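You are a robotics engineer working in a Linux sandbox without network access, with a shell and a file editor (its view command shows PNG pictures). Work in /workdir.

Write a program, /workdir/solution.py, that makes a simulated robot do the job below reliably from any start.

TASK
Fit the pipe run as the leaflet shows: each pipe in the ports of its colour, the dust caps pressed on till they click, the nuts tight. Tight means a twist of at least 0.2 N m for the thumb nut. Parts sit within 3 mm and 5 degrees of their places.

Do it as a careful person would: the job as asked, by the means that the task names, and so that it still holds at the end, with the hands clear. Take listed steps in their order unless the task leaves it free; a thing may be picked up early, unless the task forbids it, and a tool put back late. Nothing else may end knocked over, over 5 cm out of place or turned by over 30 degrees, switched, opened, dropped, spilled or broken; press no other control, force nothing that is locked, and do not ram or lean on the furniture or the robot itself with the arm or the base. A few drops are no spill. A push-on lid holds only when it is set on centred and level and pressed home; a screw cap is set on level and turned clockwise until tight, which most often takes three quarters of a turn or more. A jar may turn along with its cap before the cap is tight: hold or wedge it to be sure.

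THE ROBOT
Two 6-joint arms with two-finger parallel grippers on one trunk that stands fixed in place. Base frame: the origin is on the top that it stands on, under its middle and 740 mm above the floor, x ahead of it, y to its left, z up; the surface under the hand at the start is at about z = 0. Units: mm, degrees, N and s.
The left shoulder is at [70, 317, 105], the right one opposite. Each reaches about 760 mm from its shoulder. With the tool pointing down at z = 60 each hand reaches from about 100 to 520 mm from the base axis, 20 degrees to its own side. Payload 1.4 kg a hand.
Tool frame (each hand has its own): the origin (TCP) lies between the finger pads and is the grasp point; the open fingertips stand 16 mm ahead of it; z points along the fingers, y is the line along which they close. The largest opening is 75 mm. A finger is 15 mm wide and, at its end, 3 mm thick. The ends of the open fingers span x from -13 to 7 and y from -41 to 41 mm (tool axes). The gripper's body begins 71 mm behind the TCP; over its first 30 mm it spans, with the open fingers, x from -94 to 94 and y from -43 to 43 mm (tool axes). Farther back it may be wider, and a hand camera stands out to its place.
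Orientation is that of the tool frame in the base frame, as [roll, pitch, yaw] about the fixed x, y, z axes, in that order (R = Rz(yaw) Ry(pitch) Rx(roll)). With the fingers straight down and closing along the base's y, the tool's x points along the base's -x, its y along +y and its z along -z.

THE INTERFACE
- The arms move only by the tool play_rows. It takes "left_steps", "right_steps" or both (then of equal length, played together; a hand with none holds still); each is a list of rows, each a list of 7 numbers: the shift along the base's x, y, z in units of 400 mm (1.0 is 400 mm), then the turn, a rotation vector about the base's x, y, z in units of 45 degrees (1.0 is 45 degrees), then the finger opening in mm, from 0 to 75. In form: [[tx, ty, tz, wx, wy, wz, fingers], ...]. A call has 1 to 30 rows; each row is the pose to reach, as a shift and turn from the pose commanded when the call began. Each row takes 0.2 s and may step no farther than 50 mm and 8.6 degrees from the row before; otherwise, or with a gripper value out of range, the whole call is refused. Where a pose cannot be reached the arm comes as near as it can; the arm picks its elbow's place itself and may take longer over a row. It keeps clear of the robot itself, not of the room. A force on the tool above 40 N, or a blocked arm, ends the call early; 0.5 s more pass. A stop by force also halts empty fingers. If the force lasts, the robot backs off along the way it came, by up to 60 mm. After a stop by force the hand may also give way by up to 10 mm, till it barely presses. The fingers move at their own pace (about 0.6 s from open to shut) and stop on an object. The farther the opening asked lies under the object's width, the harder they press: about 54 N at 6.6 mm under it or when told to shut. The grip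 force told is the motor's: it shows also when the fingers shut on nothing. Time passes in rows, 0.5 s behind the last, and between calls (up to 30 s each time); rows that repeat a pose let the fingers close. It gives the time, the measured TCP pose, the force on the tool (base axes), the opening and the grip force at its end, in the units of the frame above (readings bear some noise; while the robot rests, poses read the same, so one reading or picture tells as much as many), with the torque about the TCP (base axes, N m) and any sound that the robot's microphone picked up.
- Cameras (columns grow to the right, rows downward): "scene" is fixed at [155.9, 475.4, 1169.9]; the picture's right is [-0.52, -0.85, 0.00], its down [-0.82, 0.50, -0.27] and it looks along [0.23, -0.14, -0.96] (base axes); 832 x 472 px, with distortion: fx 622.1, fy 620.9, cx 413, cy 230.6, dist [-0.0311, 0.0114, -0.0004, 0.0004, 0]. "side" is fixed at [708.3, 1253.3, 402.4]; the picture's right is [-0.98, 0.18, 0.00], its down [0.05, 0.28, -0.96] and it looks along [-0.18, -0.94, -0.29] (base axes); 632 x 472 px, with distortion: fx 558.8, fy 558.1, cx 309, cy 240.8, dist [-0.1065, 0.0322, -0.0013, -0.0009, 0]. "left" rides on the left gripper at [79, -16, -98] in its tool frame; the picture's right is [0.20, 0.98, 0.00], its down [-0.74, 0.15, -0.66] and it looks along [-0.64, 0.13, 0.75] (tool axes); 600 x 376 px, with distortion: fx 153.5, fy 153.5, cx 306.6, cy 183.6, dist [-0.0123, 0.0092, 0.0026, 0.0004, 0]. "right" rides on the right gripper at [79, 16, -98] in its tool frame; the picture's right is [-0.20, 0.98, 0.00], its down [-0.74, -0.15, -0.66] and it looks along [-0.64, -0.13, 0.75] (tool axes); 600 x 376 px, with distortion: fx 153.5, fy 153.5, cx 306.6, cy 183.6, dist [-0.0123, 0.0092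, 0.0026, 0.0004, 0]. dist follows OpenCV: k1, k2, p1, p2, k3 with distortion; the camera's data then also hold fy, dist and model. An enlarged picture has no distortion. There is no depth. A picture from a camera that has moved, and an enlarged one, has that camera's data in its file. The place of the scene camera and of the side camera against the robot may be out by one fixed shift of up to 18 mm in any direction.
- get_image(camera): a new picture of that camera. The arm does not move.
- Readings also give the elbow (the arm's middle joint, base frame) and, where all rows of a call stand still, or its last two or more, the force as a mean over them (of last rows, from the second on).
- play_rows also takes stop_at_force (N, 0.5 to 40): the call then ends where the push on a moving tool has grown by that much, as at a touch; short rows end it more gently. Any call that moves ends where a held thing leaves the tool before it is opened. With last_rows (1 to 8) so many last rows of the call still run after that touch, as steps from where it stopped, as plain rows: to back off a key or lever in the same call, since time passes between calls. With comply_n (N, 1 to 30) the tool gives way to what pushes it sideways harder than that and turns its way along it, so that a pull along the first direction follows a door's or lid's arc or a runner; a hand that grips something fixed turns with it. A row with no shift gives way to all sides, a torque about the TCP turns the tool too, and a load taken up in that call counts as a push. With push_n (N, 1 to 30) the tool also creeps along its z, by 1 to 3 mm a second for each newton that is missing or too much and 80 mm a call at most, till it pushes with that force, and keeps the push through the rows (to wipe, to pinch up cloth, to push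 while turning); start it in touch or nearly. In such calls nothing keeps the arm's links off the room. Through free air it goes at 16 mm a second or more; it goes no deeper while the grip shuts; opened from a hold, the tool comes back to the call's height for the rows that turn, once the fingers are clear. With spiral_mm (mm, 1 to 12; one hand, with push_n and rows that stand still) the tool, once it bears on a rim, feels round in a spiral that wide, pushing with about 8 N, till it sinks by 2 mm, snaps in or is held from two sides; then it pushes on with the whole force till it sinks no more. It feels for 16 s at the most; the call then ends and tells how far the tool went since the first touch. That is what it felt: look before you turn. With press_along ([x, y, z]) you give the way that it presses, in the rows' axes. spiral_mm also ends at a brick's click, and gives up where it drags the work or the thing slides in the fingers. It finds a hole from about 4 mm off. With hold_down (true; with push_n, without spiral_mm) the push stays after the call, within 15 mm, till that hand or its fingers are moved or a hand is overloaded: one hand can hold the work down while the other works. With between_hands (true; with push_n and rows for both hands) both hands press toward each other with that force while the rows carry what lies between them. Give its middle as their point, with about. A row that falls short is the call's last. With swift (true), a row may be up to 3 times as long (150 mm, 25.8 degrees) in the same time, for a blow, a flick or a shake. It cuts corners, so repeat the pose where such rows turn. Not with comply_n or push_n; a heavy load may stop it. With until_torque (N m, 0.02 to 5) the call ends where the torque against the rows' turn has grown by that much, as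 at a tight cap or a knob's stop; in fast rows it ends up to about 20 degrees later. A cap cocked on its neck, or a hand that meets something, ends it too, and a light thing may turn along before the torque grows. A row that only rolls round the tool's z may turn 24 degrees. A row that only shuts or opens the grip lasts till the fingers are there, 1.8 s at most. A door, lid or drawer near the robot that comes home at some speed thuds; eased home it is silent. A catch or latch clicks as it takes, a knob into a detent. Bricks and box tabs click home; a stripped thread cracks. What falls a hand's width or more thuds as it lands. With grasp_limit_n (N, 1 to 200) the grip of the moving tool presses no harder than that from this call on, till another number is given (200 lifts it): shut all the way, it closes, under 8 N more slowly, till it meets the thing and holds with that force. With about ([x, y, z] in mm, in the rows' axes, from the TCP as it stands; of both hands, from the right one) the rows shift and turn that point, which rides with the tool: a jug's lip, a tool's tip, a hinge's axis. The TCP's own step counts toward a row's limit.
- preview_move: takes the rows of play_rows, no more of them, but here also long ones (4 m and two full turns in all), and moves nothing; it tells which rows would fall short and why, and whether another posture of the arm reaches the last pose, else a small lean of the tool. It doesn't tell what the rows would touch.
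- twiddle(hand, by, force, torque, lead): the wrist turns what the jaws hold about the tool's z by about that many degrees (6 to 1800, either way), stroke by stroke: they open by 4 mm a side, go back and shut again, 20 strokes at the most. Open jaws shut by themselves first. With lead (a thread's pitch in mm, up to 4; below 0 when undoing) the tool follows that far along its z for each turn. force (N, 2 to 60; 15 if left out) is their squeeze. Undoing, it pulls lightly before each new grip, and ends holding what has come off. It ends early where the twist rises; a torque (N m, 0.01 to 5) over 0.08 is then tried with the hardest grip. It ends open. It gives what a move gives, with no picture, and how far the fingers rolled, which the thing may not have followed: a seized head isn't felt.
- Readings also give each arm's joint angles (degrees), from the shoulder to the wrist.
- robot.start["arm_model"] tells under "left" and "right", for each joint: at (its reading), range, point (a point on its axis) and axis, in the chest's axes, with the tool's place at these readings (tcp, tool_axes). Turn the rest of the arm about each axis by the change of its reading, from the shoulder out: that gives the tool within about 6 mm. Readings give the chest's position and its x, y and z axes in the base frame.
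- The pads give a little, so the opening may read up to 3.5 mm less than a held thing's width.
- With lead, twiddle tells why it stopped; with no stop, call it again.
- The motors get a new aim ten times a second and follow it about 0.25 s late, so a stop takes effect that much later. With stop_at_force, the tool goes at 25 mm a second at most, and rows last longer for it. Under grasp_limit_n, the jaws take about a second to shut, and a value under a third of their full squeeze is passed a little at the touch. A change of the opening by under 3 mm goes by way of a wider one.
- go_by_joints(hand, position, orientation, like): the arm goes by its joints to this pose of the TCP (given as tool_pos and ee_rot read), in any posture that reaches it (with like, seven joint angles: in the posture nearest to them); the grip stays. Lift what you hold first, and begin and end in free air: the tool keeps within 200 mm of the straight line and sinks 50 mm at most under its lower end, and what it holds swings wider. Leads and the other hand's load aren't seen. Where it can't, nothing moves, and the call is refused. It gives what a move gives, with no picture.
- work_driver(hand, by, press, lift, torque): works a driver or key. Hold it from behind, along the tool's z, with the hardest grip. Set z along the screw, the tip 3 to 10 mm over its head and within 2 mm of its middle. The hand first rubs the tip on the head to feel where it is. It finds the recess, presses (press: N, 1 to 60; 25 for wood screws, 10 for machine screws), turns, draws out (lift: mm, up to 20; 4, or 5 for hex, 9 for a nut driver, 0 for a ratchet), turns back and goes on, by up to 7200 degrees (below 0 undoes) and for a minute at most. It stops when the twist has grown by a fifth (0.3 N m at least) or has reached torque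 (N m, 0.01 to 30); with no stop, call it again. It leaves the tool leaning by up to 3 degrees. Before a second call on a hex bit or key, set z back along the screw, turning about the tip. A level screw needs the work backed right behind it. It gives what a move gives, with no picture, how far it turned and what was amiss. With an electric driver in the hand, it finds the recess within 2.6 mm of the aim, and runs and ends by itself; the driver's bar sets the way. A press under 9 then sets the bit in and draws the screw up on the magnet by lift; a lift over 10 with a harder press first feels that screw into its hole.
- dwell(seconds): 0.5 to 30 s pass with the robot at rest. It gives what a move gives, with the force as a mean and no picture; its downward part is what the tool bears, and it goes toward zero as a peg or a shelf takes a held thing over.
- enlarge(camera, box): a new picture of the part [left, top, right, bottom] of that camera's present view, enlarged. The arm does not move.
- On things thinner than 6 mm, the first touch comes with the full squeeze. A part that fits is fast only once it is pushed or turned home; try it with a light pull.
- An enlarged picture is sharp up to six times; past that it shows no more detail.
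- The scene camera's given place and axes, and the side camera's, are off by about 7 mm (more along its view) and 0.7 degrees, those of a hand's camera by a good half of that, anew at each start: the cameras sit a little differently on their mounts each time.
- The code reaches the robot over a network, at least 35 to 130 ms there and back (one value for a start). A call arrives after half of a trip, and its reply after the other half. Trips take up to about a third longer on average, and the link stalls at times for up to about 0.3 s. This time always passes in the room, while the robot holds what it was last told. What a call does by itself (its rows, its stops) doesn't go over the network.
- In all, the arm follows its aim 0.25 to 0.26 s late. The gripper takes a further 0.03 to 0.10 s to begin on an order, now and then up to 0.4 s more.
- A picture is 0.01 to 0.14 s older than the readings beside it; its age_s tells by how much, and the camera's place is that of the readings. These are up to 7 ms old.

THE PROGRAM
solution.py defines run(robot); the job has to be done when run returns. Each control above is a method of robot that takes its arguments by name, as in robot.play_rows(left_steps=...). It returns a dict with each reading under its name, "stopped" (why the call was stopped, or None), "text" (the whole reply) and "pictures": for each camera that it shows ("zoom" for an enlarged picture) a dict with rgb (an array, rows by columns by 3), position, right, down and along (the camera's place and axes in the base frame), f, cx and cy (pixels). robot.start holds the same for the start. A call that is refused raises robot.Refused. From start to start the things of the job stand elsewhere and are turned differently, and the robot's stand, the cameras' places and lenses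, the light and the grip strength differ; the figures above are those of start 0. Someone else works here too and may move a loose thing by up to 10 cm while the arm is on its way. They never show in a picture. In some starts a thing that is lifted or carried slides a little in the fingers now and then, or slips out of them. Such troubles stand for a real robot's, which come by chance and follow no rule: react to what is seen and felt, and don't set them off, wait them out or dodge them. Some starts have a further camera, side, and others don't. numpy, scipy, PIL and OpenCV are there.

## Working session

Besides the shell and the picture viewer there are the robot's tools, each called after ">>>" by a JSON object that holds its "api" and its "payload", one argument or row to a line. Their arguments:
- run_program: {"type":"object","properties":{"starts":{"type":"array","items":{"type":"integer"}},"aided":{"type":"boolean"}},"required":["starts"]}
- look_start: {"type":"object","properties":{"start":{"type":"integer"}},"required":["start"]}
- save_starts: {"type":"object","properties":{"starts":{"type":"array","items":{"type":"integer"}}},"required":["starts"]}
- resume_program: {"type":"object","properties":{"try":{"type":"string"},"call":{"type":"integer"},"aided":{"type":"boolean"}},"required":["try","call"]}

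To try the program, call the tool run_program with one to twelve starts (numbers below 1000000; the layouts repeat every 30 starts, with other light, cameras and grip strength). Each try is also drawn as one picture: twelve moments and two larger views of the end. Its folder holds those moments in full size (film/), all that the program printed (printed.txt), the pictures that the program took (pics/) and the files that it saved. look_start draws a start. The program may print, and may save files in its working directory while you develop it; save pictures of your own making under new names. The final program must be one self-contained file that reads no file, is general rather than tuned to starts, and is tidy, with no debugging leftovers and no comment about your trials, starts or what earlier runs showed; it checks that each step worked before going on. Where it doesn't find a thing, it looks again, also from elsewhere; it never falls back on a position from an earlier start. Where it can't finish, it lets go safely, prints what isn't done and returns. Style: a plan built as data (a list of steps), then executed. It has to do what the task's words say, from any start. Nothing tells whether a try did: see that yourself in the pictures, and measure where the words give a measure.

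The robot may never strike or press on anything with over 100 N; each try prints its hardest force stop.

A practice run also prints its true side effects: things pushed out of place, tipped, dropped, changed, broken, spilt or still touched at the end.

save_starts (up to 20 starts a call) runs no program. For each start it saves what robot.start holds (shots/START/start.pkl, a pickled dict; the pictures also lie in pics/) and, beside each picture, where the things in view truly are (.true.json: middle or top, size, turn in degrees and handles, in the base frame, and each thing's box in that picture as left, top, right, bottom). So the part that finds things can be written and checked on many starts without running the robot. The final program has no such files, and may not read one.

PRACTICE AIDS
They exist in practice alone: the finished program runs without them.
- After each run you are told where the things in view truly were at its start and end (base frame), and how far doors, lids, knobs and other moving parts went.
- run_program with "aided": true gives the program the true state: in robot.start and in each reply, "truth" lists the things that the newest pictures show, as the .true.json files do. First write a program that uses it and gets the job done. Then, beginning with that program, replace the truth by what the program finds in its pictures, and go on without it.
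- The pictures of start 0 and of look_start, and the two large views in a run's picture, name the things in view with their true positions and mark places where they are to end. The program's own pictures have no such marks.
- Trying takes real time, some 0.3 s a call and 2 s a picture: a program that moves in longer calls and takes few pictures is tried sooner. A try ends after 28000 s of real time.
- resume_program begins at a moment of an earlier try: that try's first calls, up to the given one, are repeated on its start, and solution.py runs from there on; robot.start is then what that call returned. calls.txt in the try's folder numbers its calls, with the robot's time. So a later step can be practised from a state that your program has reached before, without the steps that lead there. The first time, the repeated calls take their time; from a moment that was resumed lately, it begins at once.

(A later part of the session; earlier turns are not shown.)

```bash
cd /workdir; cat src/c_models.py | sed -n 1,311p
```

```text
# ---------------------------------------------------------------- what the things look like

RGB = {"red": (190, 68, 62), "yellow": (216, 180, 54), "blue": (62, 87, 156), "green": (60, 132, 76),
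       "purple": (123, 74, 146), "grey": (122, 120, 119), "plate": (136, 149, 84), "dark": (50, 50, 50),
       "black": (62, 59, 58), "brown": (134, 88, 58), "cream": (218, 208, 182), "cap": (190, 56, 52),
       "nut": (190, 185, 180), "brass": (130, 92, 40), "finger": (55, 53, 50), "tray": (203, 197, 186),
       "paper": (225, 218, 200), "steel": (130, 130, 130)}

PLATE_TOP, PORT_TOP, PORT_FLOOR, NIPPLE_TOP, PEDESTAL_TOP, STUD_TOP = 13.0, 34.0, 19.0, 46.3, 40.0, 107.5
PORTS = {"red": (105.0, -30.0), "yellow": (105.0, 0.0), "blue": (105.0, 30.0),
         "green": (148.0, -15.0), "purple": (148.0, 15.0)}
NIPPLE, STUD = (148.0, 61.0), (45.0, 56.0)
BLOCK_HEIGHT = {"black": 18.0, "brown": 24.0, "cream": 16.0}
LOWER_GROOVES, UPPER_GROOVES = (-30.0, 0.0, 30.0), (-15.0, 15.0)
GROOVES = {"black": ((), LOWER_GROOVES), "brown": (LOWER_GROOVES, UPPER_GROOVES), "cream": (UPPER_GROOVES, ())}
PIPE_RADIUS, BEND, BAR, LEGS = 6.0, 18.0, slice(0, 7), slice(7, None)
SIDE_ROOM, LET_GO = 7.0, 4.5
RESCUE_COST, SPRAWL_COST = 7.0, 60.0


def base_solids():
    solids = [box((-180, 180), (-95, 95), (0, PLATE_TOP), RGB["plate"], lambda p: 0.5 * (p[:, 2] > PLATE_TOP - 0.1))]
    for end in (-1, 1):
        solids.append(box((end * 88, end * 168), (-78, 78), (PLATE_TOP, PORT_TOP), RGB["grey"],
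                          lambda p: 1.0 * (p[:, 2] > PLATE_TOP + 0.1)))
        solids.append(box((end * 34, end * 56), (-68, 68), (PLATE_TOP, PEDESTAL_TOP), RGB["plate"],
                          lambda p: 0.5 * (p[:, 2] > PLATE_TOP + 0.1)))
        for colour, (x, y) in PORTS.items():
            solids.append(post(end * x, y, PORT_TOP, PORT_TOP + 0.3, 12.0, RGB[colour], 2.0, rims=(1,)))
            solids.append(post(end * x, y, PORT_TOP, PORT_TOP + 0.35, 6.8, RGB["dark"], 1.0, rims=(1,)))
        for side in (-1, 1):
            solids.append(post(end * NIPPLE[0], side * NIPPLE[1], PORT_TOP, NIPPLE_TOP, 6.0, RGB["brass"],
                               lambda p: 0.7 * (p[:, 2] < NIPPLE_TOP - 3), (0,)))
            solids.append(post(end * STUD[0], side * STUD[1], PEDESTAL_TOP, STUD_TOP, 4.0, None, 0.5, ()))
    return solids


def block_solids(colour):
    """The long side runs along x, with the origin in the middle of the underside."""
    height = BLOCK_HEIGHT[colour]

    def trust(p):
        grooved = np.zeros(len(p), bool)
        for level, grooves in zip((0.0, height), GROOVES[colour]):
            for x in grooves:
                grooved |= (np.abs(p[:, 0] - x) < 7) & (np.abs(p[:, 2] - level) < 0.1)
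        return np.where(grooved, 0.0, np.where(p[:, 2] < 0.1, 0.6, 1.0))
    holes = [post(x, 0, height - 1, height + 0.05, 4.6, 0.45 * np.array(RGB[colour]), 1.5, (1,)) for x in (-STUD[1], STUD[1])]
    return [box((-68, 68), (-11, 11), (0, height), RGB[colour], trust)] + holes


class Groove(Hull):
    """The outline of a half-round groove across a block's face at this level, which looks up (1) or down (-1)."""

    def __init__(self, x, level, facing):
        arc = [(x + 6.2 * np.cos(a), level - facing * (6.2 * np.sin(a) - 0.05)) for a in np.linspace(0, np.pi, 6)]
        super().__init__([(u, y, z) for u, z in arc for y in (-11.05, 11.05)], None,
                         lambda p: 1.5 * ((np.abs(p[:, 2] - level) > 0.1) | (np.abs(p[:, 1]) < 11)))


def pipe_height(colour):
    return 39.0 if PORTS[colour][0] < 120 else 63.0


def pipe_bands(colour):
    half = PORTS[colour][0]
    return np.array([(-half + 20, -half + 44), (-26, 26), (half - 44, half - 20)])


def pipe_solids(colour):
    """The bar runs along x, with the origin in the middle of its axis and the legs below."""
    half, height = PORTS[colour][0], pipe_height(colour)
    marks = np.r_[BEND - half, pipe_bands(colour).ravel(), half - BEND]
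    solids = []
    for k in range(7):
        band = k % 2 == 1
        solids.append(Rod((marks[k], 0, 0), (marks[k + 1], 0, 0), PIPE_RADIUS - 0.1,
                          RGB[colour] if band else None, 1.5 if band else 0.8, (0, 1) if band else ()))
    for end in (-1, 1):
        arc = [(end * (half - BEND + BEND * np.sin(a)), 0, BEND * (np.cos(a) - 1)) for a in np.linspace(0, np.pi / 2, 5)]
        solids += [Rod(a, b, PIPE_RADIUS, None, 0.8, ()) for a, b in zip(arc, arc[1:])]
        solids.append(post(end * half, 0, -height, -BEND, PIPE_RADIUS, None, 1.2, (0,)))
    return solids


def cap_solids():
    return [post(0, 0, 0, 17.5, 8.82, RGB["cap"], 1.0, rough=0.3, shade=0.0)]


def nut_solids():
    """The lobed wheel counts as a rough cylinder. The collar under it never shows from above."""
    return [post(0, 0, 5, 20, 13.0, RGB["steel"], lambda p: np.where(p[:, 2] > 19.9, 1.0, 0.45), rough=0.9, shade=0.1),
            post(0, 0, 19, 20.05, 4.35, RGB["dark"], 2.0, (1,), rough=0.4), post(0, 0, 0, 5, 9.0)]


# Cuts through a finger: tool z, x of its back edge, and y of its inner and outer face beyond half the opening.
FINGER = np.array([(16.0, -4.4, 0.0, 2.75), (14.0, -6.4, 0.0, 3.1), (-11.2, -29.6, 0.7, 7.45),
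                   (-46.0, -57.4, 3.1, 22.0), (-58.0, -94.0, 3.5, 28.0)])
FINGER_FRONT = 7.0


@lru_cache(64)
def gripper_solids(opening):
    """The fingers and the gripper's body in the tool's frame."""
    solids = [box((-94, 12), (-55, 55), (-90, -58), RGB["finger"]), post(-44, 0, -170, -90, 34, RGB["finger"])]
    for side in (-1, 1):
        for cuts in (FINGER[:3], FINGER[2:4], FINGER[3:]):
            corners = [(x, side * (y + opening / 2), z) for z, back, *faces in cuts for x in (back, FINGER_FRONT) for y in faces]
            solids.append(Hull(corners, RGB["finger"], lambda p: 1.0 * (p[:, 2] > 0) + 0.5 * (p[:, 2] > -10) + 0.3 * (p[:, 2] > -35)))
    return solids


def gripper_balls(hand, opening):
    """Balls (x, y, z, radius) on the fingers, the gripper's body and its camera, in the tool's frame."""
    balls = []
    for z in np.r_[16:-12:-4, -12:-59:-7.5]:
        back, inner, outer = (np.interp(-z, -FINGER[:, 0], FINGER[:, k]) for k in (1, 2, 3))
        cut = [(x, outer) for x in np.linspace(back, FINGER_FRONT, 2 + int((FINGER_FRONT - back) / 7))]
        cut += [(back, inner), (FINGER_FRONT, inner)]
        balls += [(x, side * (y + opening / 2), z, 0.5 + max(0.0, -z) / 25) for x, y in cut for side in (-1, 1)]
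    wide = max(36.0, opening / 2 + 19)
    balls += [(x, y, -68, 10) for x in np.linspace(-87, 5, 9) for y in np.linspace(-wide, wide, 7)]
    balls += [(x, y, -84, 10) for x in (-87, -56, -26, 5) for y in (-36, 36)]
    balls += [(-44, 0, z, 38) for z in (-108, -138)] + [(x, -16 * SIDE[hand], -116, 12) for x in (15, 35, 55)]
    return np.array(balls + [(86, -17 * SIDE[hand], -106, 26)], float)


def camera_mount(hand):
    s = SIDE[hand]
    axes = np.array([[0.203 * s, -0.7385, -0.6431], [0.9792, 0.153 * s, 0.1332 * s], [0.0, -0.6567, 0.7541]])
    return pose((78.7, -16.3 * s, -98.4), Rotation.from_matrix(axes).as_matrix())


def lattice(xs, ys):
    return np.array([(x, y) for x in xs for y in ys], float)


def ring(radius, count=12):
    angles = np.linspace(0, 2 * np.pi, count, endpoint=False)
    return radius * np.c_[np.cos(angles), np.sin(angles)]


def grip(x, z, lean=0.0, roll=0.0, pad=9.0):
    """The tool's pose with this point of a part between its pads, leaning about the closing line and the part's x."""
    return pose((x, 0, z), turn((roll, 0, 0)) @ turn((0, lean, 0)) @ TOOL_DOWN) @ pose((0, 0, -pad))


def deep_grips(level, beyond, places, leans, roll=0.0):
    """Grips whose fingertips reach this far beyond the line along the part at this level, with a cost for each."""
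    grips = []
    for lean in leans:
        corners = place(grip(0, 0, lean), [(FINGER_FRONT, 0, 16), (FINGER[0, 1], 0, 16)])
        grips += [(pose(level * UP, turn((roll, 0, 0))) @ grip(x, -corners[:, 2].min() - beyond, lean), abs(lean) / 8 + abs(x) / 20)
                  for x in places]
    return grips


class Grips:
    """Ways to hold a part where it is this wide, with the fingers coming this far apart from it.

    Each is the tool's pose in the part's frame and a cost, to which extra is added."""

    def __init__(self, width, room, grips, extra=0.0):
        self.width, self.opening = width, width + 2 * room
        self.poses, self.costs = np.array([T for T, _ in grips]), np.array([cost + extra for _, cost in grips])


class Kind:
    """A sort of thing: its solids and the pattern by which it is spotted from above.

    The pattern is seen at the height sight: the colour shows at the points inner and not at the points outer.
    stand is the height of its origin when it stands upright, and hinge the axis about which it falls over."""

    def __init__(self, name, solids, colour=None, inner=(), outer=(), sight=0.0, grain=2.5, stand=0.0, shades=(1.0,), is_round=False):
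        self.name, self.solids, self.colour, self.shades = name, solids, colour, shades
        self.inner, self.outer, self.sight, self.grain, self.stand = inner, outer, sight, grain, stand
        self.round, self.hinge = is_round, np.eye(3)[int(is_round)]
        self.turns = np.array([flat_pose(0, 0, 0, yaw) for yaw in range(0, 360, 10 if is_round else 180)])
        ends = np.array([place(T, [-half, half]) for T, half, _ in (solid.bounds() for solid in solids)]).reshape(-1, 3)
        self.low, self.high = ends.min(0), ends.max(0)

    def around(self, T, slack):
        """Points all over the box that holds a thing of this kind at this pose, with this much room to spare."""
        xs, ys, zs = (np.linspace(a - slack, b + slack, n) for a, b, n in zip(self.low, self.high, (9, 5, 2)))
        return place(T, [(x, y, z) for x in xs for y in ys for z in zs])

    def lifted(self, T, pattern):
        """Where the points of a pattern lie on a thing at this pose."""
        return place(T, np.c_[pattern, np.full(len(pattern), self.sight - self.stand)])

    def level_frame(self, T):
        """The level frame at a thing's origin in which it tilts about its hinge only."""
        x, y, _ = T[:3, :3] @ self.hinge
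        return flat_pose(*T[:3, 3], np.degrees(np.arctan2(y, x)) - 90 * self.round)

    def lying(self, T, spread):
        """A spread given in that level frame, as one in the frame of the thing, whose spin is of no account if it is round."""
        M = carry_over(inv(T) @ self.level_frame(T))
        M[5] *= 0.005 if self.round else 1.0
        return M @ spread @ M.T


class PartKind(Kind):
    """A sort of part, with how it is handled.

    tips are the points that lead the way into its seat, and balls stand for its bulk. Its colour covers about area
    around the height middle, and details are solids that also show which way up it is. The first family of grips is the usual one,
    and the others are for a part that has fallen or is hemmed in. Let go at one of the tilts, it ends upright; at one of
    the sprawls, on its side or its head."""

    def __init__(self, *looks, tips, balls, middle, area, details, families, tilts, sprawls, **more):
        super().__init__(*looks, **more)
        self.tips, self.balls, self.middle = np.array(tips, float), np.array(balls, float), middle * UP
        self.area, self.details, self.families = area, details, families
        self.grips, self.width = families[0], families[0].width
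        self.square = (np.abs(self.grips.poses[:, 2, 1]) < 0.01) | (self.stand > 0)
        eyes = 500.0 * np.array([(1, 1, 0), (1, 0, 1), (0, 1, 1), (0, 1, -1)])
        self.rim = np.vstack([solid.outline(eye)[0] for solid in self.solids for eye in eyes])[::7]
        drops = [(T, sign * tilt, 4 + tilt / 8 if tilt else 0.0) for T in self.turns for tilt in tilts for sign in (1, -1)[:1 + (tilt > 0)]]
        drops += [(flat_pose(0, 0, 0, yaw), sign * tilt, SPRAWL_COST * (1 + (tilt > 135)) + abs(wrap(tilt, 90)) / 8)
                  for yaw in (0, 180) for tilt in sprawls for sign in (1, -1)]
        self.drops = np.array([raised(self.grounded(T @ pose(R=turn(tilt * self.hinge))), min(3.5, abs(wrap(tilt, 90)) / 8) - self.stand)
                               for T, tilt, _ in drops])
        self.drop_costs = np.array([cost for _, _, cost in drops])

    def lowest(self, T):
        return place(T, self.rim)[:, 2].min()

    def grounded(self, T):
        """The pose, raised or lowered until the part touches the bench."""
        return raised(T, -self.lowest(T))

    def tipped(self, T):
        """The pose flat on the bench that lies nearest to this one."""
        level = self.level_frame(T)[:3, :3]
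        R = level @ turn(90 * np.round(turn_of(level.T @ T[:3, :3]) @ self.hinge / 90) * self.hinge)
        return self.grounded(pose(place(T, self.middle) - R @ self.middle, R))


def round_kind(name, solids, *looks, width, tips_up, middle, pad, **more):
    usual = Grips(width, SIDE_ROOM, deep_grips(tips_up, 0, [0], range(-44, 41, 4)))
    anyhow = Grips(width, LET_GO, [(grip(0, middle, lean, pad=pad), 0.0) for lean in range(-180, 180, 6)], RESCUE_COST)
    return PartKind(name, solids, *looks, tips=[(0, 0, 0)], middle=middle, families=[usual, anyhow], sprawls=(90, 75, 105, 160, 180),
                    is_round=True, **more)


def cap_kind():
    details = cap_solids() + [post(0, 0, -0.05, 1, 6.3, 0.45 * np.array(RGB["cap"]), 2.0, (0,), rough=0.4, shade=0.0)]
    return round_kind("dust cap", cap_solids(), RGB["cap"], np.vstack([ring(2, 4), ring(5, 6)]), ring(24), 10.0, details=details,
                      width=18.0, tips_up=4.5, middle=8.75, pad=12.5, balls=[(0, 0, 9, 12)], area=250.0, tilts=(0, 12, 24))


def nut_kind():
    details = [post(0, 0, 6, 20, 13.3, RGB["nut"], lambda p: np.where(np.abs(p[:, 2] - 13) > 6.9, 1.0, 0.6), rough=0.9),
               post(0, 0, 0, 6, 8.5, RGB["nut"], 1.5, (0,), rough=0.5), post(0, 0, -0.05, 20.05, 4.35, RGB["dark"], 2.0, rough=0.4)]
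    return round_kind("thumb nut", nut_solids(), RGB["nut"], ring(9), ring(29), 17.0, shades=(1.0, 0.7, 0.45), details=details,
                      width=26.0, tips_up=5.0, middle=12.5, pad=11.0, balls=[(0, 0, 12, 15)], area=450.0, tilts=(0, 8, 15))


def block_kind(colour):
    height, along = BLOCK_HEIGHT[colour], np.linspace(-60, 60, 13)
    outer = np.vstack([lattice(along, (-27, 27)), lattice((-84, 84), (-6, -3, 0, 3, 6))])
    usual = deep_grips(10.0 if height > 20 else 4.5, 0, (0, -16, 16, -32, 32), range(-44, 41, 4))
    for roll in (-24, -16, -8, -1, 1, 8, 16, 24):
        askew = deep_grips(max(height - 14, 4 + abs(roll) / 4), 0, (0, -28, 28, -56, 56), range(-32, 41, 8), roll)
        usual += [(T, cost + abs(roll) / 3) for T, cost in askew]
    families = [Grips(22.0, SIDE_ROOM, usual)]
    for width, depth, rolls in ((22.0, height, (0, 180)), (height, 22.0, (-90, 90))):
        grips = [each for roll in rolls for each in deep_grips(height / 2, 9.5 - depth / 2, (-58, -45, 45, 58), range(-40, 41, 8), roll)]
        families.append(Grips(width, LET_GO, grips, RESCUE_COST))
    details = block_solids(colour) + [post(x, 0, -0.05, 1, 4.6, 0.45 * np.array(RGB[colour]), 1.5, (0,)) for x in (-STUD[1], STUD[1])]
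    for level, grooves in zip((0.0, height), GROOVES[colour]):
        details += [Groove(x, level, np.sign(level - 1)) for x in grooves]
    return PartKind(colour + " block", block_solids(colour), RGB[colour], lattice(along, (-5, 5)), outer, 0.6 * height,
                    tips=[(-STUD[1], 0, 0), (STUD[1], 0, 0)], middle=height / 2, area=2200.0, details=details, families=families,
                    balls=[(x, y, z, 3) for x in np.linspace(-65, 65, 12) for y in (-8, 8) for z in (3, height - 3)],
                    tilts=(0, 28, 34), sprawls=(90, 62, 118, 180))


def pipe_kind(colour):
    half, height, solids = PORTS[colour][0], pipe_height(colour), pipe_solids(colour)
    bands = np.concatenate([np.linspace(a + 4, b - 4, 6) for a, b in pipe_bands(colour)])
    outer = np.vstack([lattice(bands, (-16, 16)), lattice((-42, -36, 36, 42), (-1, 0, 1))])
    balls = [(x, 0, 0, 7) for x in np.linspace(-half + 8, half - 8, 25)]
    balls += [(x, 0, z, 7) for x in (-half, half) for z in np.linspace(7 - height, -10, 6)]
    places = (-21, -8, -66, 8, -82) if half < 120 else (-78, -92, -21, -108, -124)
    usual = [(grip(x, 0, lean, roll, 7.0), k + abs(lean) / 10 + abs(roll) / 12) for k, x in enumerate(places)
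             for lean in range(-32, 41, 8) for roll in range(-80, 81, 8)]
    anyhow = [each for roll in range(-180, 180, 5) for each in deep_grips(0, 3.8, (0, -0.35 * half, -0.7 * half), range(-24, 25, 12), roll)]
    families = [Grips(2 * PIPE_RADIUS, SIDE_ROOM, usual), Grips(2 * PIPE_RADIUS, LET_GO, anyhow, RESCUE_COST)]
    return PartKind(colour + " pipe", solids, RGB[colour], lattice(bands, (0,)), outer, height + 3, stand=height,
                    tips=[(-half, 0, -height), (half, 0, -height)], balls=balls, middle=0.0, area=1200.0, details=solids,
                    families=families, tilts=(0, 2.5), sprawls=(90, 60, 75, 105, 120, 133))


KINDS = {"cap": cap_kind(), "nut": nut_kind(), **{c: block_kind(c) for c in BLOCK_HEIGHT}, **{c: pipe_kind(c) for c in PORTS}}
FIXTURE = Kind("base plate", base_solids(), RGB["plate"],
               np.vstack([lattice((-70, -20, 0, 20, 70), (-75, -40, 0, 40, 75)), lattice((-165, -130, 130, 165), (-87, 87))]),
               np.vstack([lattice((-135, 135), (-45, 0, 45)), lattice((-140, -50, 50, 140), (-122, 122)), lattice((-205, 205), (-50, 50))]),
               PLATE_TOP + 4, 5.0)

# The workplace as it is laid out around the base plate, whose y points to the leaflet and the wall behind it.
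TRAY = Kind("tray", [box((-92.5, 92.5), (-162, 162), (0, 16), RGB["tray"], lambda p: 1.0 * (p[:, 2] > 0.1))])
LEAFLET = Kind("leaflet", [box((-210, 210), (0, 3), (0, 297), RGB["paper"], 1.0), box((-205, 205), (4, 120), (40, 285))])
ROOM = Kind("room", [box((-1500, 1500), (392, 500), (0, 1200)), box((-1500, 1500), (365, 400), (380, 1200)),
                     box((740, 1400), (-110, 400), (0, 70)), box((870, 1400), (175, 400), (0, 280)),
                     box((-1400, -700), (-290, 400), (0, 110))])
TRAY_PLACE, LEAFLET_PLACE = pose((-315, 35, 0)), pose((0, 182, 5), turn((-30.5, 0, 0)))
BENCH_AREA = lattice(np.arange(-580, 721, 20), np.arange(-320, 371, 20))
```

```bash
cd /workdir; cat src/f_arm.py; cat src/z_run.py
```

```text
# ---------------------------------------------------------------- driving an arm

IDLE_LAG, LAG_PER_LOAD = np.array([0.47, 0.42, 0.5, 0.68, 0.58, 0.62]), np.array([0, 0.08, 0.085, 0.15, 0.9, 0])
LAG_BIAS = np.array([0, -0.13, -0.13, 0, 0, 0])
GEAR_PLAY = np.array([0.18, 0.05, 0.02, 0.05, 0.08, 0.05])
JOINT_SPRING = np.radians([80.0, 80.0, 80.0, 25.0, 10.0, 10.0])
HOME = np.array([0.0, -35.0, 110.0, 80.0, 0.0, 0.0])
REST_POSTURES = [np.array([-8.0, 105.0, 80.0, 0.0, 0.0]), HOME[1:]]
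OPEN, STRETCHED = 75.0, 32.0
FAST, SLOW, CREEP = 36.0, 14.0, 6.0


class Trouble(Exception):
    """A step did not go as planned."""


class Slipped(Trouble):
    """A move ended because the held thing did not follow the fingers."""


def friction_lag(q, way):
    """How far each joint trails its aim while it turns this way (from -1 to 1)."""
    return LAG_BIAS + way * (IDLE_LAG + LAG_PER_LOAD * np.abs(weight_torques(q)))


class Arm:
    """Moves one arm along paths of joint readings, with commands that lead each joint by its friction's lag."""

    def __init__(self, robot, hand):
        self.robot, self.hand = robot, hand
        self.terms, self.parent, self.gain = ARM_TERMS.copy(), None, np.ones(3)
        self.lens = Picture(robot.start["pictures"][hand])
        self.q = self.aim = self.rest = joints_of(hand, robot.start[hand + "_joint angles"])
        self.grip, self.sounds, self.bad_postures = OPEN, [], []
        self.read(robot.start)
        self.last_look = self.where()

    def where(self, q=None):
        """The true pose of the tool, as far as it is known."""
        q = self.q if q is None else q
        before, behind = arm_ends(self.hand, self.terms)
        return before @ forward(self.hand, q + joint_errors(q, self.terms)) @ behind

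    def camera(self, q=None):
        mount = self.terms[MOUNT]
        return self.where(q) @ shifted(camera_mount(self.hand), mount[:3]) @ pose(R=turn(mount[3:]))

    def joints(self, T):
        """The readings at which the tool truly has this pose, or each of a stack of poses."""
        before, behind = arm_ends(self.hand, self.terms)
        q = inverse(self.hand, inv(before) @ T @ inv(behind))
        return q - joint_errors(q - joint_errors(q, self.terms), self.terms)

    def nearest(self, T, q):
        """Readings near q and within the joints' range that bring the tool to this place, turned as nearly right as may be."""
        exact = self.joints(T)
        if (exact > JOINT_LOW).all() and (exact < JOINT_HIGH).all():
            return exact
        best = least_squares(lambda q: nudge_of(inv(T) @ self.where(q)) * (1, 1, 1, 0.2, 0.2, 0.2),
                             np.clip(q, JOINT_LOW + 1, JOINT_HIGH - 1), bounds=(JOINT_LOW + 0.5, JOINT_HIGH - 0.5), max_nfev=20)
        if np.linalg.norm(best.fun) > 2.5:
            raise Trouble(f"the {self.hand} arm cannot go straight on")
        return best.x

    def link_balls(self, q):
        """Balls along the upper arm (the first four), the forearm and the wrist with its motor."""
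        _, places, axes = chain(self.hand, q)
        places[5] += MOTOR_OUT * axes[4]
        _, shoulder, elbow, knuckle, wrist, motor = place(arm_ends(self.hand, self.terms)[0], places)
        balls = [(*(shoulder + share * (elbow - shoulder)), 42) for share in (0.2, 0.4, 0.6, 0.8)]
        balls += [(*(elbow + share * (knuckle - elbow)), 52 if share in (0, 1) else 42) for share in (0, 0.25, 0.5, 0.75, 1)]
        return np.array(balls + [(*wrist, 42), (*motor, 48)])

    def solids(self, q=None):
        """The arm as a list of (solids, pose), for what it hides."""
        q = self.q if q is None else q
        _, (foot, shoulder, elbow, knuckle, wrist, _), axes = chain(self.hand, q)
        links = [Rod(shoulder, elbow, 40), Rod(elbow, knuckle, 40), Rod(knuckle, wrist, 36), Rod(wrist, wrist + 1.6 * MOTOR_OUT * axes[4], 36)]
        x, y, _ = foot
        stand = [box((x - 38, x + 38), (y - 102, y + 102), (0, 4)), post(x, y, 0, 65, 40), post(x, y, 65, 150, 56)]
        return [(links + stand, arm_ends(self.hand, self.terms)[0]), (gripper_solids(self.width), self.where(q))]

    def read(self, reply):
        name = self.hand + "_"
        turned = Rotation.from_euler("xyz", reply[name + "ee_rot"], degrees=True).as_matrix()
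        motors = joints_of(self.hand, reply[name + "joint angles"])
        again = inverse(self.hand, pose(reply[name + "tool_pos"], turned))
        if np.abs(again - motors).max() < 0.4:
            motors = (motors + again) / 2
        self.q = np.clip(self.q, motors - GEAR_PLAY, motors + GEAR_PLAY)
        self.width, self.squeeze = max(0.0, reply[name + "grip_width"]), reply[name + "grasp_force"]
        self.moment = np.array(reply[name + "moment"])
        self.force = np.array(reply[name + "force"])  #dbg
        self.sounds += [line for line in reply.get("text", "").splitlines() if line.startswith("heard")]

    def anchor(self):
        """Makes sure of the commanded pose, from which all rows count, by commanding the present one outright."""
        aim = np.clip(self.q, JOINT_LOW + 1, JOINT_HIGH - 1)
        T = forward(self.hand, aim)
        angles = Rotation.from_matrix(T[:3, :3]).as_euler("xyz", degrees=True)
        try:
            reply = self.robot.go_by_joints(hand=self.hand, position=list(T[:3, 3]), orientation=list(angles))
        except self.robot.Refused:
            dbg("ANCHOR REFUSED", traceback.format_exc()[-200:])  #dbg
            return
        before = self.q  #dbg
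        self.aim = aim
        self.read(reply)
        dbg("anchor", reply["stopped"], self.q - before) if reply["stopped"] or np.abs(self.q - before).max() > 0.6 else 0  #dbg

    def play(self, aims):
        """Commands these joint angles one after another. A nearly stretched arm is given more time to settle."""
        aims = [np.clip(aim, JOINT_LOW, JOINT_HIGH) for aim in aims]
        aims += aims[-1:] * 5 * int(min(self.q[2], aims[-1][2]) < STRETCHED)
        while aims:
            aims = [q for a, b in zip([self.aim] + aims, aims) for q in self.rows_between(a, b, 46.0, 8.3)]
            origin, rows = forward(self.hand, self.aim), []
            for aim in aims[:30]:
                T = forward(self.hand, aim)
                rows.append([*(T[:3, 3] - origin[:3, 3]) / 400, *turn_of(T[:3, :3] @ origin[:3, :3].T) / 45, self.grip])
            try:
                reply = self.robot.play_rows(**{self.hand + "_steps": rows})
            except self.robot.Refused as refusal:
                raise Trouble(f"a move of the {self.hand} arm was refused: {refusal}") from None
            self.aim, aims = aim, aims[30:]
            self.read(reply)
            dbg_play(self, reply)  #dbg
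            if reply["stopped"] or "out of reach" in reply["text"]:
                dbg("STOPPED", reply["stopped"], self.force, self.width, [l[-110:] for l in reply["text"].splitlines() if "out of reach" in l])  #dbg
                self.aim = self.q
                self.anchor()
                why = reply["stopped"] or "would meet" in reply["text"] and "it came too near the robot itself"
                if why:
                    raise (Slipped if "left the tool" in why else Trouble)(f"the {self.hand} arm was stopped: {why}")

    def rows_between(self, a, b, stride, swing):
        """Even steps from a to b, none of which shifts the tool by more than stride or turns it by more than swing."""
        rates = np.array([jacobian(self.hand, q) @ (b - a) for q in (a, (a + b) / 2, b)])
        shift, turned = (np.linalg.norm(part, axis=1).max() for part in (rates[:, :3], rates[:, 3:]))
        count = int(max(1, np.ceil(max(shift / stride, turned / swing, np.abs(b - a).max() / swing))))
        return [a + (b - a) * (k + 1) / count for k in range(count)]

    def follow(self, path, stride=FAST, swing=None):
        """Goes through the joint readings of path, by at most stride mm and swing degrees a row."""
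        aims, last, lead = [], self.q, self.eased(0.9)
        for point in path:
            moving = np.abs(point - last) > 0.12
            lead = np.where(moving, friction_lag(point, np.sign(point - last)), lead)
            point = np.where(moving, point, last)
            aims += [q + lead for q in self.rows_between(last, point, stride, swing or min(7.0, stride / 3))]
            aims += aims[-1:] * (stride > 20)
            self.q, last = np.where(np.abs(point - last) > 1, point - lead, self.q), point
        self.play(aims + aims[-1:])
        if stride > 20:
            self.anchor()
            if np.abs(self.q - last).max() > 8:
                raise Trouble(f"the {self.hand} arm fell short")

    def eased(self, share):
        """The joints' present lag, cut down to this share of what friction can hold."""
        return np.clip(self.aim - self.q, friction_lag(self.q, -share), friction_lag(self.q, share))

    def glide(self, *poses, stride=SLOW):
        """Takes the tool along straight lines through these poses."""
        path = [self.q]
        for start, end in zip((self.where(),) + poses, poses):
            way = nudge_of(inv(start) @ end)
            count = int(np.linalg.norm(way[:3]) / 18) + 1
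            for k in range(count):
                path.append(self.nearest(start @ nudge(way * (k + 1) / count), path[-1]))
        self.follow(path[1:], stride)

    def draw_back(self, by):
        """Takes the tool back along its fingers, or else upward."""
        try:
            self.glide(backed(self.where(), by))
        except Trouble:
            self.glide(raised(self.where(), by))

    def trim(self, change):
        """Turns the joints by these small angles, and eases the pull on those that are to stay."""
        lag, way = self.aim - self.q, np.sign(change)
        lead = np.where(way * lag > way * friction_lag(self.q, 0.6 * way), lag, friction_lag(self.q, 0.75 * way))
        aim = self.q + np.where(np.abs(change) > 0.04, change + lead, self.eased(0.6))
        self.play([(self.aim + 2 * aim) / 3, aim, aim])

    def lead_for(self, push=0.0, twist=0.0):
        """How far each joint's aim must lead for the tool to push down (N) and to twist clockwise (N m) that hard."""
        rates = jacobian(self.hand, self.q)
        return -(np.degrees(rates[2]) / 1000 * push + rates[5] * twist) / JOINT_SPRING

    def bear(self, push=0.0, twist=0.0):
        """Pushes and twists from where the tool is, on top of what the joints' friction takes."""
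        lead = self.lead_for(push, twist)
        aim = self.q + lead + friction_lag(self.q, 0.8 * np.clip(lead / 0.4, -1, 1))
        self.play([(2 * self.aim + aim) / 3, (self.aim + 2 * aim) / 3, aim, aim])

    def push(self):
        """About how hard the tool pushes down, by how far the shoulder trails its aim."""
        return (self.aim - self.q - friction_lag(self.q, 1.0))[1] / self.lead_for(1.0)[1]

    def twist(self):
        """About how hard the tool twists clockwise: the lesser of the torque read and of what the last joint's lag tells."""
        by_lag = (self.aim - self.q - friction_lag(self.q, -1.0))[5] / self.lead_for(0.0, 1.0)[5]
        return min(by_lag, -self.moment @ self.where()[:3, 2])

        self.grip = float(np.clip(opening, 0, OPEN))
        self.play([self.aim] * 3)

    def picture(self, window=(0, 0, 600, 376)):
        picture = Picture(self.robot.enlarge(camera=self.hand, box=[int(v) for v in window])["pictures"]["zoom"])
        dbg_picture(picture)  #dbg
        return picture

    def window(self, points, margin=6.0):
        """The part of the camera's view that holds those of these points that it can see."""
        uv = self.lens.pixels(place(inv(self.camera()), points))
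        uv = uv[self.lens.inside(uv, -10)]
        if not len(uv):
            raise Trouble(f"the {self.hand} camera cannot see the place")
        low, high, size = uv.min(0) - margin, uv.max(0) + margin, self.lens.size
        extent = size * np.clip(((high - low) / size).max(), 1 / 6, 1)
        corner = np.clip((low + high - extent) / 2, 0, size - extent)
        return np.r_[corner, corner + extent].round()


# ---------------------------------------------------------------- the job

PLAN = [
    ("press the dust caps on", cap_seats(), Handling.click_on),
    ("lay the black blocks", block_seats("black"), Handling.push_on),
    ("plug in the short pipes", pipe_seats("yellow", "blue", "red"), Handling.push_on),
    ("lay the brown blocks", block_seats("brown"), Handling.push_on),
    ("plug in the long pipes", pipe_seats("purple", "green"), Handling.push_on),
    ("lay the cream blocks", block_seats("cream"), Handling.push_on),
    ("tighten the thumb nuts", nut_seats(), Handling.screw_on),
]


def run(robot):
    robot = Counted(robot)  #dbg
    todo = [(name, seat, skill) for name, seats, skill in PLAN for seat in seats]
    fitter = Fitter(robot, [seat.kind for _, seat, _ in todo])
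    if RESUME:  #dbg
        fitter = dbg_load(RESUME, robot); del todo[:len(todo) - fitter.left]; fitter.get_bearings = fitter.find_parts = lambda: None  #dbg
    try:
        fitter.get_bearings()
        fitter.find_parts()
        while todo:
            fitter.left = len(todo); vars(fitter).pop("get_bearings", 0); vars(fitter).pop("find_parts", 0); dbg_snap(fitter, f"{19 - len(todo)} {todo[0][1].kind.name}")  #dbg
            _, seat, skill = todo[0]
            fitter.fill(seat, skill)
            todo.pop(0)
    except (Trouble, robot.Refused) as trouble:
        print(f"Stopped, since {trouble}.")
    except Exception:  #dbg
        print(traceback.format_exc()[-400:]); dbg_save(); return  #dbg
    fitter.stand_back()
    print("Not done: " + "; ".join(dict.fromkeys(name for name, _, _ in todo)) + "." if todo else "The pipe run is fitted.")
    print(19 - len(todo), DBG["t"], DBG["pics"], round(time.time() - DBG["wall"]), sum("TROUBLE" in l for l in DBG["lines"])); dbg_save()  #dbg
```

```bash
cd /workdir; cat > t74.py <<'E'
from PIL import Image
import glob
ims=[Image.open(glob.glob(f'shots/{s}/pics/*scene.png')[0]).resize((416,236)) for s in range(20)]
W=Image.new('RGB',(416*4,236*5))
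for k,i in enumerate(ims): W.paste(i,(416*(k%4),236*(k//4)))
W.save('v/a.png')
E
python3 t74.py; cat src/b_vision.py | sed -n 1,330p
```

```text
# ---------------------------------------------------------------- pictures

TABLE_RGB = np.array([196.0, 154.0, 112.0])


def colour_features(rgb):
    """Lightness and two opponent colours, in which contrast depends little on the light."""
    root = np.log(np.asarray(rgb, np.float32) + np.float32(25.0))
    r, g, b = root[..., 0], root[..., 1], root[..., 2]
    return np.stack([(r + g + b) / 3, 1.5 * (r - g), 1.2 * ((r + g) / 2 - b)], -1).astype(np.float32)


def likeness(rgb, colour):
    """How nearly each pixel has this colour, from 0 to 1. A colour far from the bench's counts in shade and glare too."""
    features, colour, best = colour_features(rgb), np.asarray(colour, float), 0.0
    vivid = np.ptp(colour) > 70 and np.linalg.norm((colour_features(colour) - colour_features(TABLE_RGB))[1:]) > 0.5
    for shade in (colour, 0.55 * colour, 0.8 * colour + 60) if vivid else (colour,):
        wanted = colour_features(shade)
        chroma = min(0.075 + 0.2 * np.linalg.norm(wanted[1:]), 0.5 * np.linalg.norm((wanted - colour_features(TABLE_RGB))[1:]))
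        off = (features - wanted) / np.float32([0.27, chroma, chroma])
        best = np.maximum(best, np.exp(-0.25 * (off ** 2).sum(-1) ** 2))
    return best


class Picture:
    def __init__(self, data):
        self.rgb = np.asarray(data["rgb"])
        self.size = np.array(self.rgb.shape[1::-1])
        self.focal = np.array([data["f"], data.get("fy", data["f"])])
        self.centre = np.array([data["cx"], data["cy"]]) - 0.5
        self.dist = np.asarray(data.get("dist", np.zeros(5)), float)
        self.given = pose(data["position"], Rotation.from_matrix(np.array([data["right"], data["down"], data["along"]]).T).as_matrix())  #dbg
        self.features = colour_features(self.rgb)
        self.slopes = {}

    def pixels(self, points):
        """Pixels of points in the camera's frame; far outside for those out of view."""
        depth = points[..., 2]
        x, y = points[..., 0] / np.maximum(depth, 1e-3), points[..., 1] / np.maximum(depth, 1e-3)
        r2 = x * x + y * y
        if self.dist.any():
            k1, k2, p1, p2, k3 = self.dist
            s = np.minimum(r2, 7.0)
            gain = 1 + s * (k1 + s * (k2 + s * k3))
            x, y = x * gain + 2 * p1 * x * y + p2 * (s + 2 * x * x), y * gain + p1 * (s + 2 * y * y) + 2 * p2 * x * y
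        uv = np.stack([x, y], -1) * self.focal + self.centre
        return np.where(((depth > 1) & (r2 < 9))[..., None], uv, -1e4)

    def rays(self, uv):
        K = np.array([[self.focal[0], 0, self.centre[0]], [0, self.focal[1], self.centre[1]], [0, 0, 1]])
        xy = cv2.undistortPoints(np.asarray(uv, float).reshape(-1, 1, 2), K, self.dist).reshape(-1, 2)
        return np.c_[xy, np.ones(len(xy))]

    def inside(self, uv, margin=2.0):
        return ((uv >= margin) & (uv <= self.size - 1 - margin)).all(-1)

    def white_gain(self):
        """The gain that gives the bench's wood its usual colour, or None where too little of it shows."""
        rgb = self.rgb[::4, ::4].reshape(-1, 3) + 1.0
        warm, deep = rgb[:, 0] / rgb[:, 1], rgb[:, 1] / rgb[:, 2]
        wood = (warm > 1.12) & (warm < 1.48) & (deep > 1.18) & (deep < 1.7) & (rgb[:, 0] > 90)
        return TABLE_RGB / np.median(rgb[wood], 0) if wood.mean() > 0.12 else None

    def uncovered(self, camera, scene):
        """A mask of the pixels on which none of a list of (solids, pose) shows."""
        mask = np.ones(self.rgb.shape[:2], np.float32)
        for solids, T in scene:
            view = inv(camera) @ T
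            for solid in solids:
                uv = self.pixels(place(view, solid.outline(inv(view)[:3, 3])[0]))
                uv = uv[uv[:, 0] > -9e3]
                if len(uv) > 2:
                    cv2.fillConvexPoly(mask, cv2.convexHull(uv.round().astype(np.int32)), 0)
        return cv2.erode(mask, np.ones((3, 3)))

    def slope(self, blur):
        """Gradients of the features, scaled so that a sharp step reads as its height."""
        blur = 1.2 * 1.5 ** round(np.log(max(blur, 1.2) / 1.2) / np.log(1.5))
        if blur not in self.slopes:
            soft = cv2.GaussianBlur(self.features, (0, 0), blur)
            gain = 2.5 * np.hypot(blur, 1.0) / 8
            self.slopes[blur] = [cv2.Sobel(soft, cv2.CV_32F, a, 1 - a, scale=gain) for a in (1, 0)]
        return self.slopes[blur]


def sample(image, uv):
    """The image's values at an array of pixels that has two leading axes."""
    uv = uv.astype(np.float32)
    return cv2.remap(image, uv[..., 0], uv[..., 1], cv2.INTER_LINEAR, borderMode=cv2.BORDER_CONSTANT)


# ---------------------------------------------------------------- solids

class Solid:
    """A convex piece of one colour. Its edges count in a fit by their trust, which may vary along them.

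    rough is how far the real edges may lie from the model's; shade how much darker its sides look than its top."""

    def __init__(self, colour, trust, rough=0.6, shade=0.28):
        self.colour, self.rough, self.shade = colour, rough, shade
        self.trust = trust if callable(trust) else lambda points: np.full(len(points), float(trust))


class Hull(Solid):
    def __init__(self, corners, colour=None, trust=0.0):
        super().__init__(colour, trust)
        self.corners = np.asarray(corners, float)
        hull = ConvexHull(self.corners)
        self.planes = np.unique(hull.equations.round(6), axis=0)
        self.middle = self.corners.mean(0)
        self.reach = np.linalg.norm(self.corners - self.middle, axis=1).max()
        on = np.abs(self.corners @ self.planes[:, :3].T + self.planes[:, 3]) < 1e-3
        points, tangents = [], []
        for i, j in zip(*np.nonzero(np.triu(on.astype(int) @ on.T >= 2, 1))):
            a, b = self.corners[i], self.corners[j]
            count = max(int(np.linalg.norm(b - a) / 1.5), 1)
            points.append(a + np.outer((np.arange(count) + 0.5) / count, b - a))
            tangents.append(np.tile(unit(b - a), (count, 1)))
        self.edges = np.vstack(points), np.vstack(tangents)

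    def outline(self, eye):
        return self.edges

    def hit(self, eye, rays):
        """How far along each ray it is met, and the normal there."""
        speed = rays @ self.planes[:, :3].T
        with np.errstate(divide="ignore", invalid="ignore"):
            t = -(self.planes[:, :3] @ eye + self.planes[:, 3]) / speed
        entry = np.where(speed < 0, t, -np.inf)
        near, far = entry.max(1), np.where(speed >= 0, t, np.inf).min(1)
        return np.where((near < far) & (near > 0), near, np.inf), self.planes[entry.argmax(1), :3]

    def bounds(self):
        """Pose, half sizes and roundness of the box or cylinder that stands for it as an obstacle."""
        low, high = self.corners.min(0), self.corners.max(0)
        return pose((low + high) / 2), (high - low) / 2, False


def box(xs, ys, zs, colour=None, trust=0.0):
    return Hull([(x, y, z) for x in xs for y in ys for z in zs], colour, trust)


class Rod(Solid):
    """A cylinder from a to b. Only the listed ends (0 for a, 1 for b) show a rim."""

    def __init__(self, a, b, radius, colour=None, trust=0.0, rims=(0, 1), **finish):
        super().__init__(colour, trust, **finish)
        self.a, self.b, self.radius, self.rims = np.asarray(a, float), np.asarray(b, float), radius, rims
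        self.length, self.axis = np.linalg.norm(self.b - self.a), unit(self.b - self.a)
        self.middle, self.reach = (self.a + self.b) / 2, np.hypot(radius, self.length / 2)

    def outline(self, eye):
        away = eye - self.a - self.axis * ((eye - self.a) @ self.axis) + 1e-6
        u = unit(away)
        v = np.cross(self.axis, u)
        angle = np.linspace(0, 2 * np.pi, int(max(24, 6 * self.radius)), endpoint=False)[:, None]
        points = [(self.a, self.b)[end] + self.radius * (u * np.cos(angle) + v * np.sin(angle)) for end in self.rims]
        tangents = [v * np.cos(angle) - u * np.sin(angle) for _ in self.rims]
        cosine = min(self.radius / np.linalg.norm(away), 1.0)
        along = self.a + np.outer(np.arange(0.75, self.length - 0.5, 1.0), self.axis)
        for sign in (-1, 1):
            points.append(along + self.radius * (u * cosine + sign * v * np.sqrt(1 - cosine ** 2)))
            tangents.append(np.tile(self.axis, (len(along), 1)))
        return np.vstack(points), np.vstack(tangents)

    def hit(self, eye, rays):
        start, speed = (eye - self.a) @ self.axis, rays @ self.axis
        o, d = eye - self.a - start * self.axis, rays - np.outer(speed, self.axis)
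        a, b = (d * d).sum(1) + 1e-12, d @ o
        square = b * b - a * (o @ o - self.radius ** 2)
        root = np.sqrt(np.maximum(square, 0))
        ends = (np.array([[0.0], [self.length]]) - start) / np.where(np.abs(speed) < 1e-9, 1e-9, speed)
        wall = (-b - root) / a
        near, far = np.maximum(wall, ends.min(0)), np.minimum((-b + root) / a, ends.max(0))
        normal = np.where((wall > ends.min(0))[:, None], (o + d * wall[:, None]) / self.radius,
                          -np.sign(speed)[:, None] * self.axis)
        return np.where((square > 0) & (near < far) & (near > 0), near, np.inf), normal

    def bounds(self):
        across = unit(np.cross(self.axis, np.eye(3)[np.abs(self.axis).argmin()]))
        axes = np.c_[across, np.cross(self.axis, across), self.axis]
        return pose(self.middle, axes), np.array([self.radius, self.radius, self.length / 2]), True


def post(x, y, low, high, radius, colour=None, trust=0.0, rims=(0, 1), **finish):
    return Rod((x, y, low), (x, y, high), radius, colour, trust, rims, **finish)


def cast(scene, eye, rays):
    """Distance and expected colour (not a number where unknown) along unit rays into a list of (solids, pose)."""
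    with np.errstate(divide="ignore"):
        depth = np.where(rays[:, 2] < 0, -eye[2] / rays[:, 2], np.inf)
    rgb = np.where(np.isfinite(depth)[:, None], TABLE_RGB, np.nan)
    for solids, T in scene:
        local_eye, local_rays = place(inv(T), eye), rays @ T[:3, :3]
        for solid in solids:
            to = solid.middle - local_eye
            near = np.nonzero(to @ to - (local_rays @ to) ** 2 < solid.reach ** 2)[0]
            if len(near):
                t, normal = solid.hit(local_eye, local_rays[near])
                first = t < depth[near]
                depth[near[first]] = t[first]
                light = 1 - solid.shade * (1 - normal[first] @ T[2, :3])
                rgb[near[first]] = np.nan if solid.colour is None else np.outer(light, solid.colour)
    return depth, rgb


# ---------------------------------------------------------------- fitting a model to pictures

class View:
    """A picture with its camera's pose and all else that is known to be before it, as a list of (solids, pose)."""

    def __init__(self, picture, camera, others):
        self.picture, self.camera, self.others = picture, camera, others


class Edges:
    """The edges of a body that one picture should show, with the contrast expected across each."""

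    def __init__(self, view, solids, T, spacing=5.0):
        picture, eye, others = view.picture, view.camera[:3, 3], view.others
        self.picture, self.view = picture, inv(view.camera)
        parts = [(s, *s.outline(place(inv(T), eye))) for s in solids]
        points, tangents = np.vstack([p[1] for p in parts]), np.vstack([p[2] for p in parts])
        trust = np.concatenate([p[0].trust(p[1]) for p in parts])
        rough = np.concatenate([np.full(len(p[1]), p[0].rough) for p in parts])
        uv = picture.pixels(place(self.view @ T, points))
        keep = (trust > 0) & picture.inside(uv, 3)
        points, tangents, trust, rough, uv = points[keep], tangents[keep], trust[keep], rough[keep], uv[keep]
        world = place(T, points)
        distance = np.linalg.norm(world - eye, axis=1)
        rays = (world - eye) / distance[:, None]
        along = unit(picture.pixels(place(self.view @ T, points + 0.05 * tangents)) - uv)
        normal = np.c_[along[:, 1], -along[:, 0]]
        across = unit(np.cross(tangents @ T[:3, :3].T, rays))
        across *= np.sign(((picture.pixels(place(self.view, world + 0.05 * across)) - uv) * normal).sum(1))[:, None]
        gap = np.maximum(0.6, 1.2 * distance / picture.focal[0])[:, None]
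        scene = [(solids, T)] + list(others)
        beside = np.vstack([unit(world + k * across - eye) for k in (-0.03, 0.03, -gap, gap)])
        depth, colour = cast(scene, eye, beside)
        depth, colour = depth.reshape(4, -1), colour_features(colour).reshape(4, -1, 3)
        seen = depth[:2].max(0) > distance - 0.6
        seen &= np.abs(((tangents @ T[:3, :3].T) * rays).sum(1)) < 0.97
        hidden = cast(others, eye, np.vstack([unit(world + k * across - eye) for k in (-2 * gap, 2 * gap)]))[0]
        seen &= hidden.reshape(2, -1).min(0) > distance - 12
        contrast = colour[3] - colour[2]
        strength = np.linalg.norm(contrast, axis=1)
        seen &= ~(strength < 0.08)
        index = np.nonzero(seen)[0]
        cell = np.c_[uv[index] // spacing, np.round(2 * np.abs(normal[index, 0]))]
        index = index[np.unique(cell, axis=0, return_index=True)[1]] if len(index) else index
        self.points, self.normal, self.known = points[index], normal[index], np.isfinite(strength[index])
        self.contrast = np.nan_to_num(unit(contrast[index])).astype(np.float32)
        self.trust = trust[index] * np.where(self.known, np.clip(np.nan_to_num(strength[index]) / 0.4, 0.3, 1), 0.5)
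        self.rough = rough[index] * picture.focal[0] / distance[index]
        self.finest = max(1.5, np.median(self.rough)) if len(index) else 1.5

    def project(self, T):
        """Pixels of the edge points, and how they move with a nudge of the body in its own frame."""
        M = self.view @ T
        uv = self.picture.pixels(place(M, self.points))
        moves = [(self.picture.pixels(place(M @ step, self.points)) - uv) / 0.01 for step in SMALL_NUDGES]
        return uv, np.clip(np.stack(moves, -1), -500, 500)

    def response(self, uv, blur, rows=slice(None)):
        """How strongly the picture shows each expected edge at these pixels (edges by candidates)."""
        gx, gy = self.picture.slope(blur)
        n = self.normal[rows, None, :].astype(np.float32)
        sx, sy = sample(gx, uv), sample(gy, uv)
        g, lateral = sx * n[..., :1] + sy * n[..., 1:], sx * n[..., 1:] - sy * n[..., :1]
        size = np.linalg.norm(g, axis=-1)
        signed = (g * self.contrast[rows, None, :]).sum(-1)
        value = np.where(self.known[rows, None], signed - 0.3 * (size - np.abs(signed)), size)
        return np.maximum(value - 0.5 * np.linalg.norm(lateral, axis=-1), 0)


SMALL_NUDGES = [nudge(0.01 * row) for row in np.eye(6)]


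def firmness(response):
    return response ** 2 / (response ** 2 + 0.12 ** 2)


class Fit:
    def __init__(self, T, info, support, count):
        self.pose, self.info, self.support, self.count = T, info, support, count


def coarse_search(edges, T, root, keep):
    """The few nudges within about three sigmas at which the pictures show the edges best."""
    views = [(e, *e.project(T)) for e in edges]
    A = np.vstack([(J @ root).reshape(-1, 6) for _, _, J in views])
    _, spread, directions = np.linalg.svd(A / np.sqrt(len(A) / 2), full_matrices=False)
    step = max(1.5, spread[0] / 4, (spread[:3].prod() / 25) ** (1 / 3), spread[3] / 1.5)
    axes = [np.arange(-int(3 * s / step), int(3 * s / step) + 1) * step / s for s in spread[:3]]
    grid = np.stack(np.meshgrid(*axes, indexing="ij"), -1)
    nudges = grid.reshape(-1, 3) @ directions[:3] @ root.T
    score, weight = np.zeros(len(nudges)), 0.0
    stride = max(1, len(A) // 500)
    for e, uv, J in views:
        rows = slice(None, None, stride)
        found = e.response(uv[rows, None, :] + np.einsum("nik,ck->nci", J[rows], nudges), 0.7 * step, rows)
        score += e.trust[rows] @ (found / (found + 0.25))
        weight += e.trust[rows].sum()
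    score = score.reshape(grid.shape[:3]) / weight * (1 - 0.012 * (grid ** 2).sum(-1))
    peaks = np.nonzero((score == ndimage.maximum_filter(score, 3)).ravel() & (score.ravel() >= 0.7 * score.max()))[0]
    return nudges[peaks[np.argsort(-score.ravel()[peaks])[:keep]]], step


def refine(edges, T, guess, prior, reach):
    """Draws the model's edges onto the nearest ones in the pictures, looking ever less far (in pixels) for them."""
    for _ in range(12):
        H, b, support, weight = np.zeros((6, 6)), np.zeros(6), 0.0, 0.0
        for e in edges:
            width = max(reach, e.finest)
            offsets = np.linspace(-2.5, 2.5, 21) * width
            uv, J = e.project(T)
            found = e.response(uv[:, None, :] + e.normal[:, None, :] * offsets[:, None], width / 2)
            peak = (found[:, 1:-1] >= found[:, :-2]) & (found[:, 1:-1] > found[:, 2:])
            merit = peak * found[:, 1:-1] / (found[:, 1:-1] + 0.25) * np.exp(-0.25 * (offsets[1:-1] / width) ** 2)
            k, rows = merit.argmax(1) + 1, np.arange(len(uv))
            low, top, high = found[rows, k - 1], found[rows, k], found[rows, k + 1]
            miss = offsets[k] + 0.25 * width * np.clip(0.5 * (high - low) / (2 * top - low - high + 1e-6), -1, 1)
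            w = e.trust * firmness(top) * (merit.max(1) > 0) / (1 + (miss / (0.8 * width)) ** 2) ** 2
            row = np.einsum("ni,nik->nk", e.normal, J)
            precision = w / (1.0 + e.rough ** 2) / max(1.0, 0.75 * width / e.finest)
            H += row.T @ (row * precision[:, None])
            b += row.T @ (precision * miss)
```

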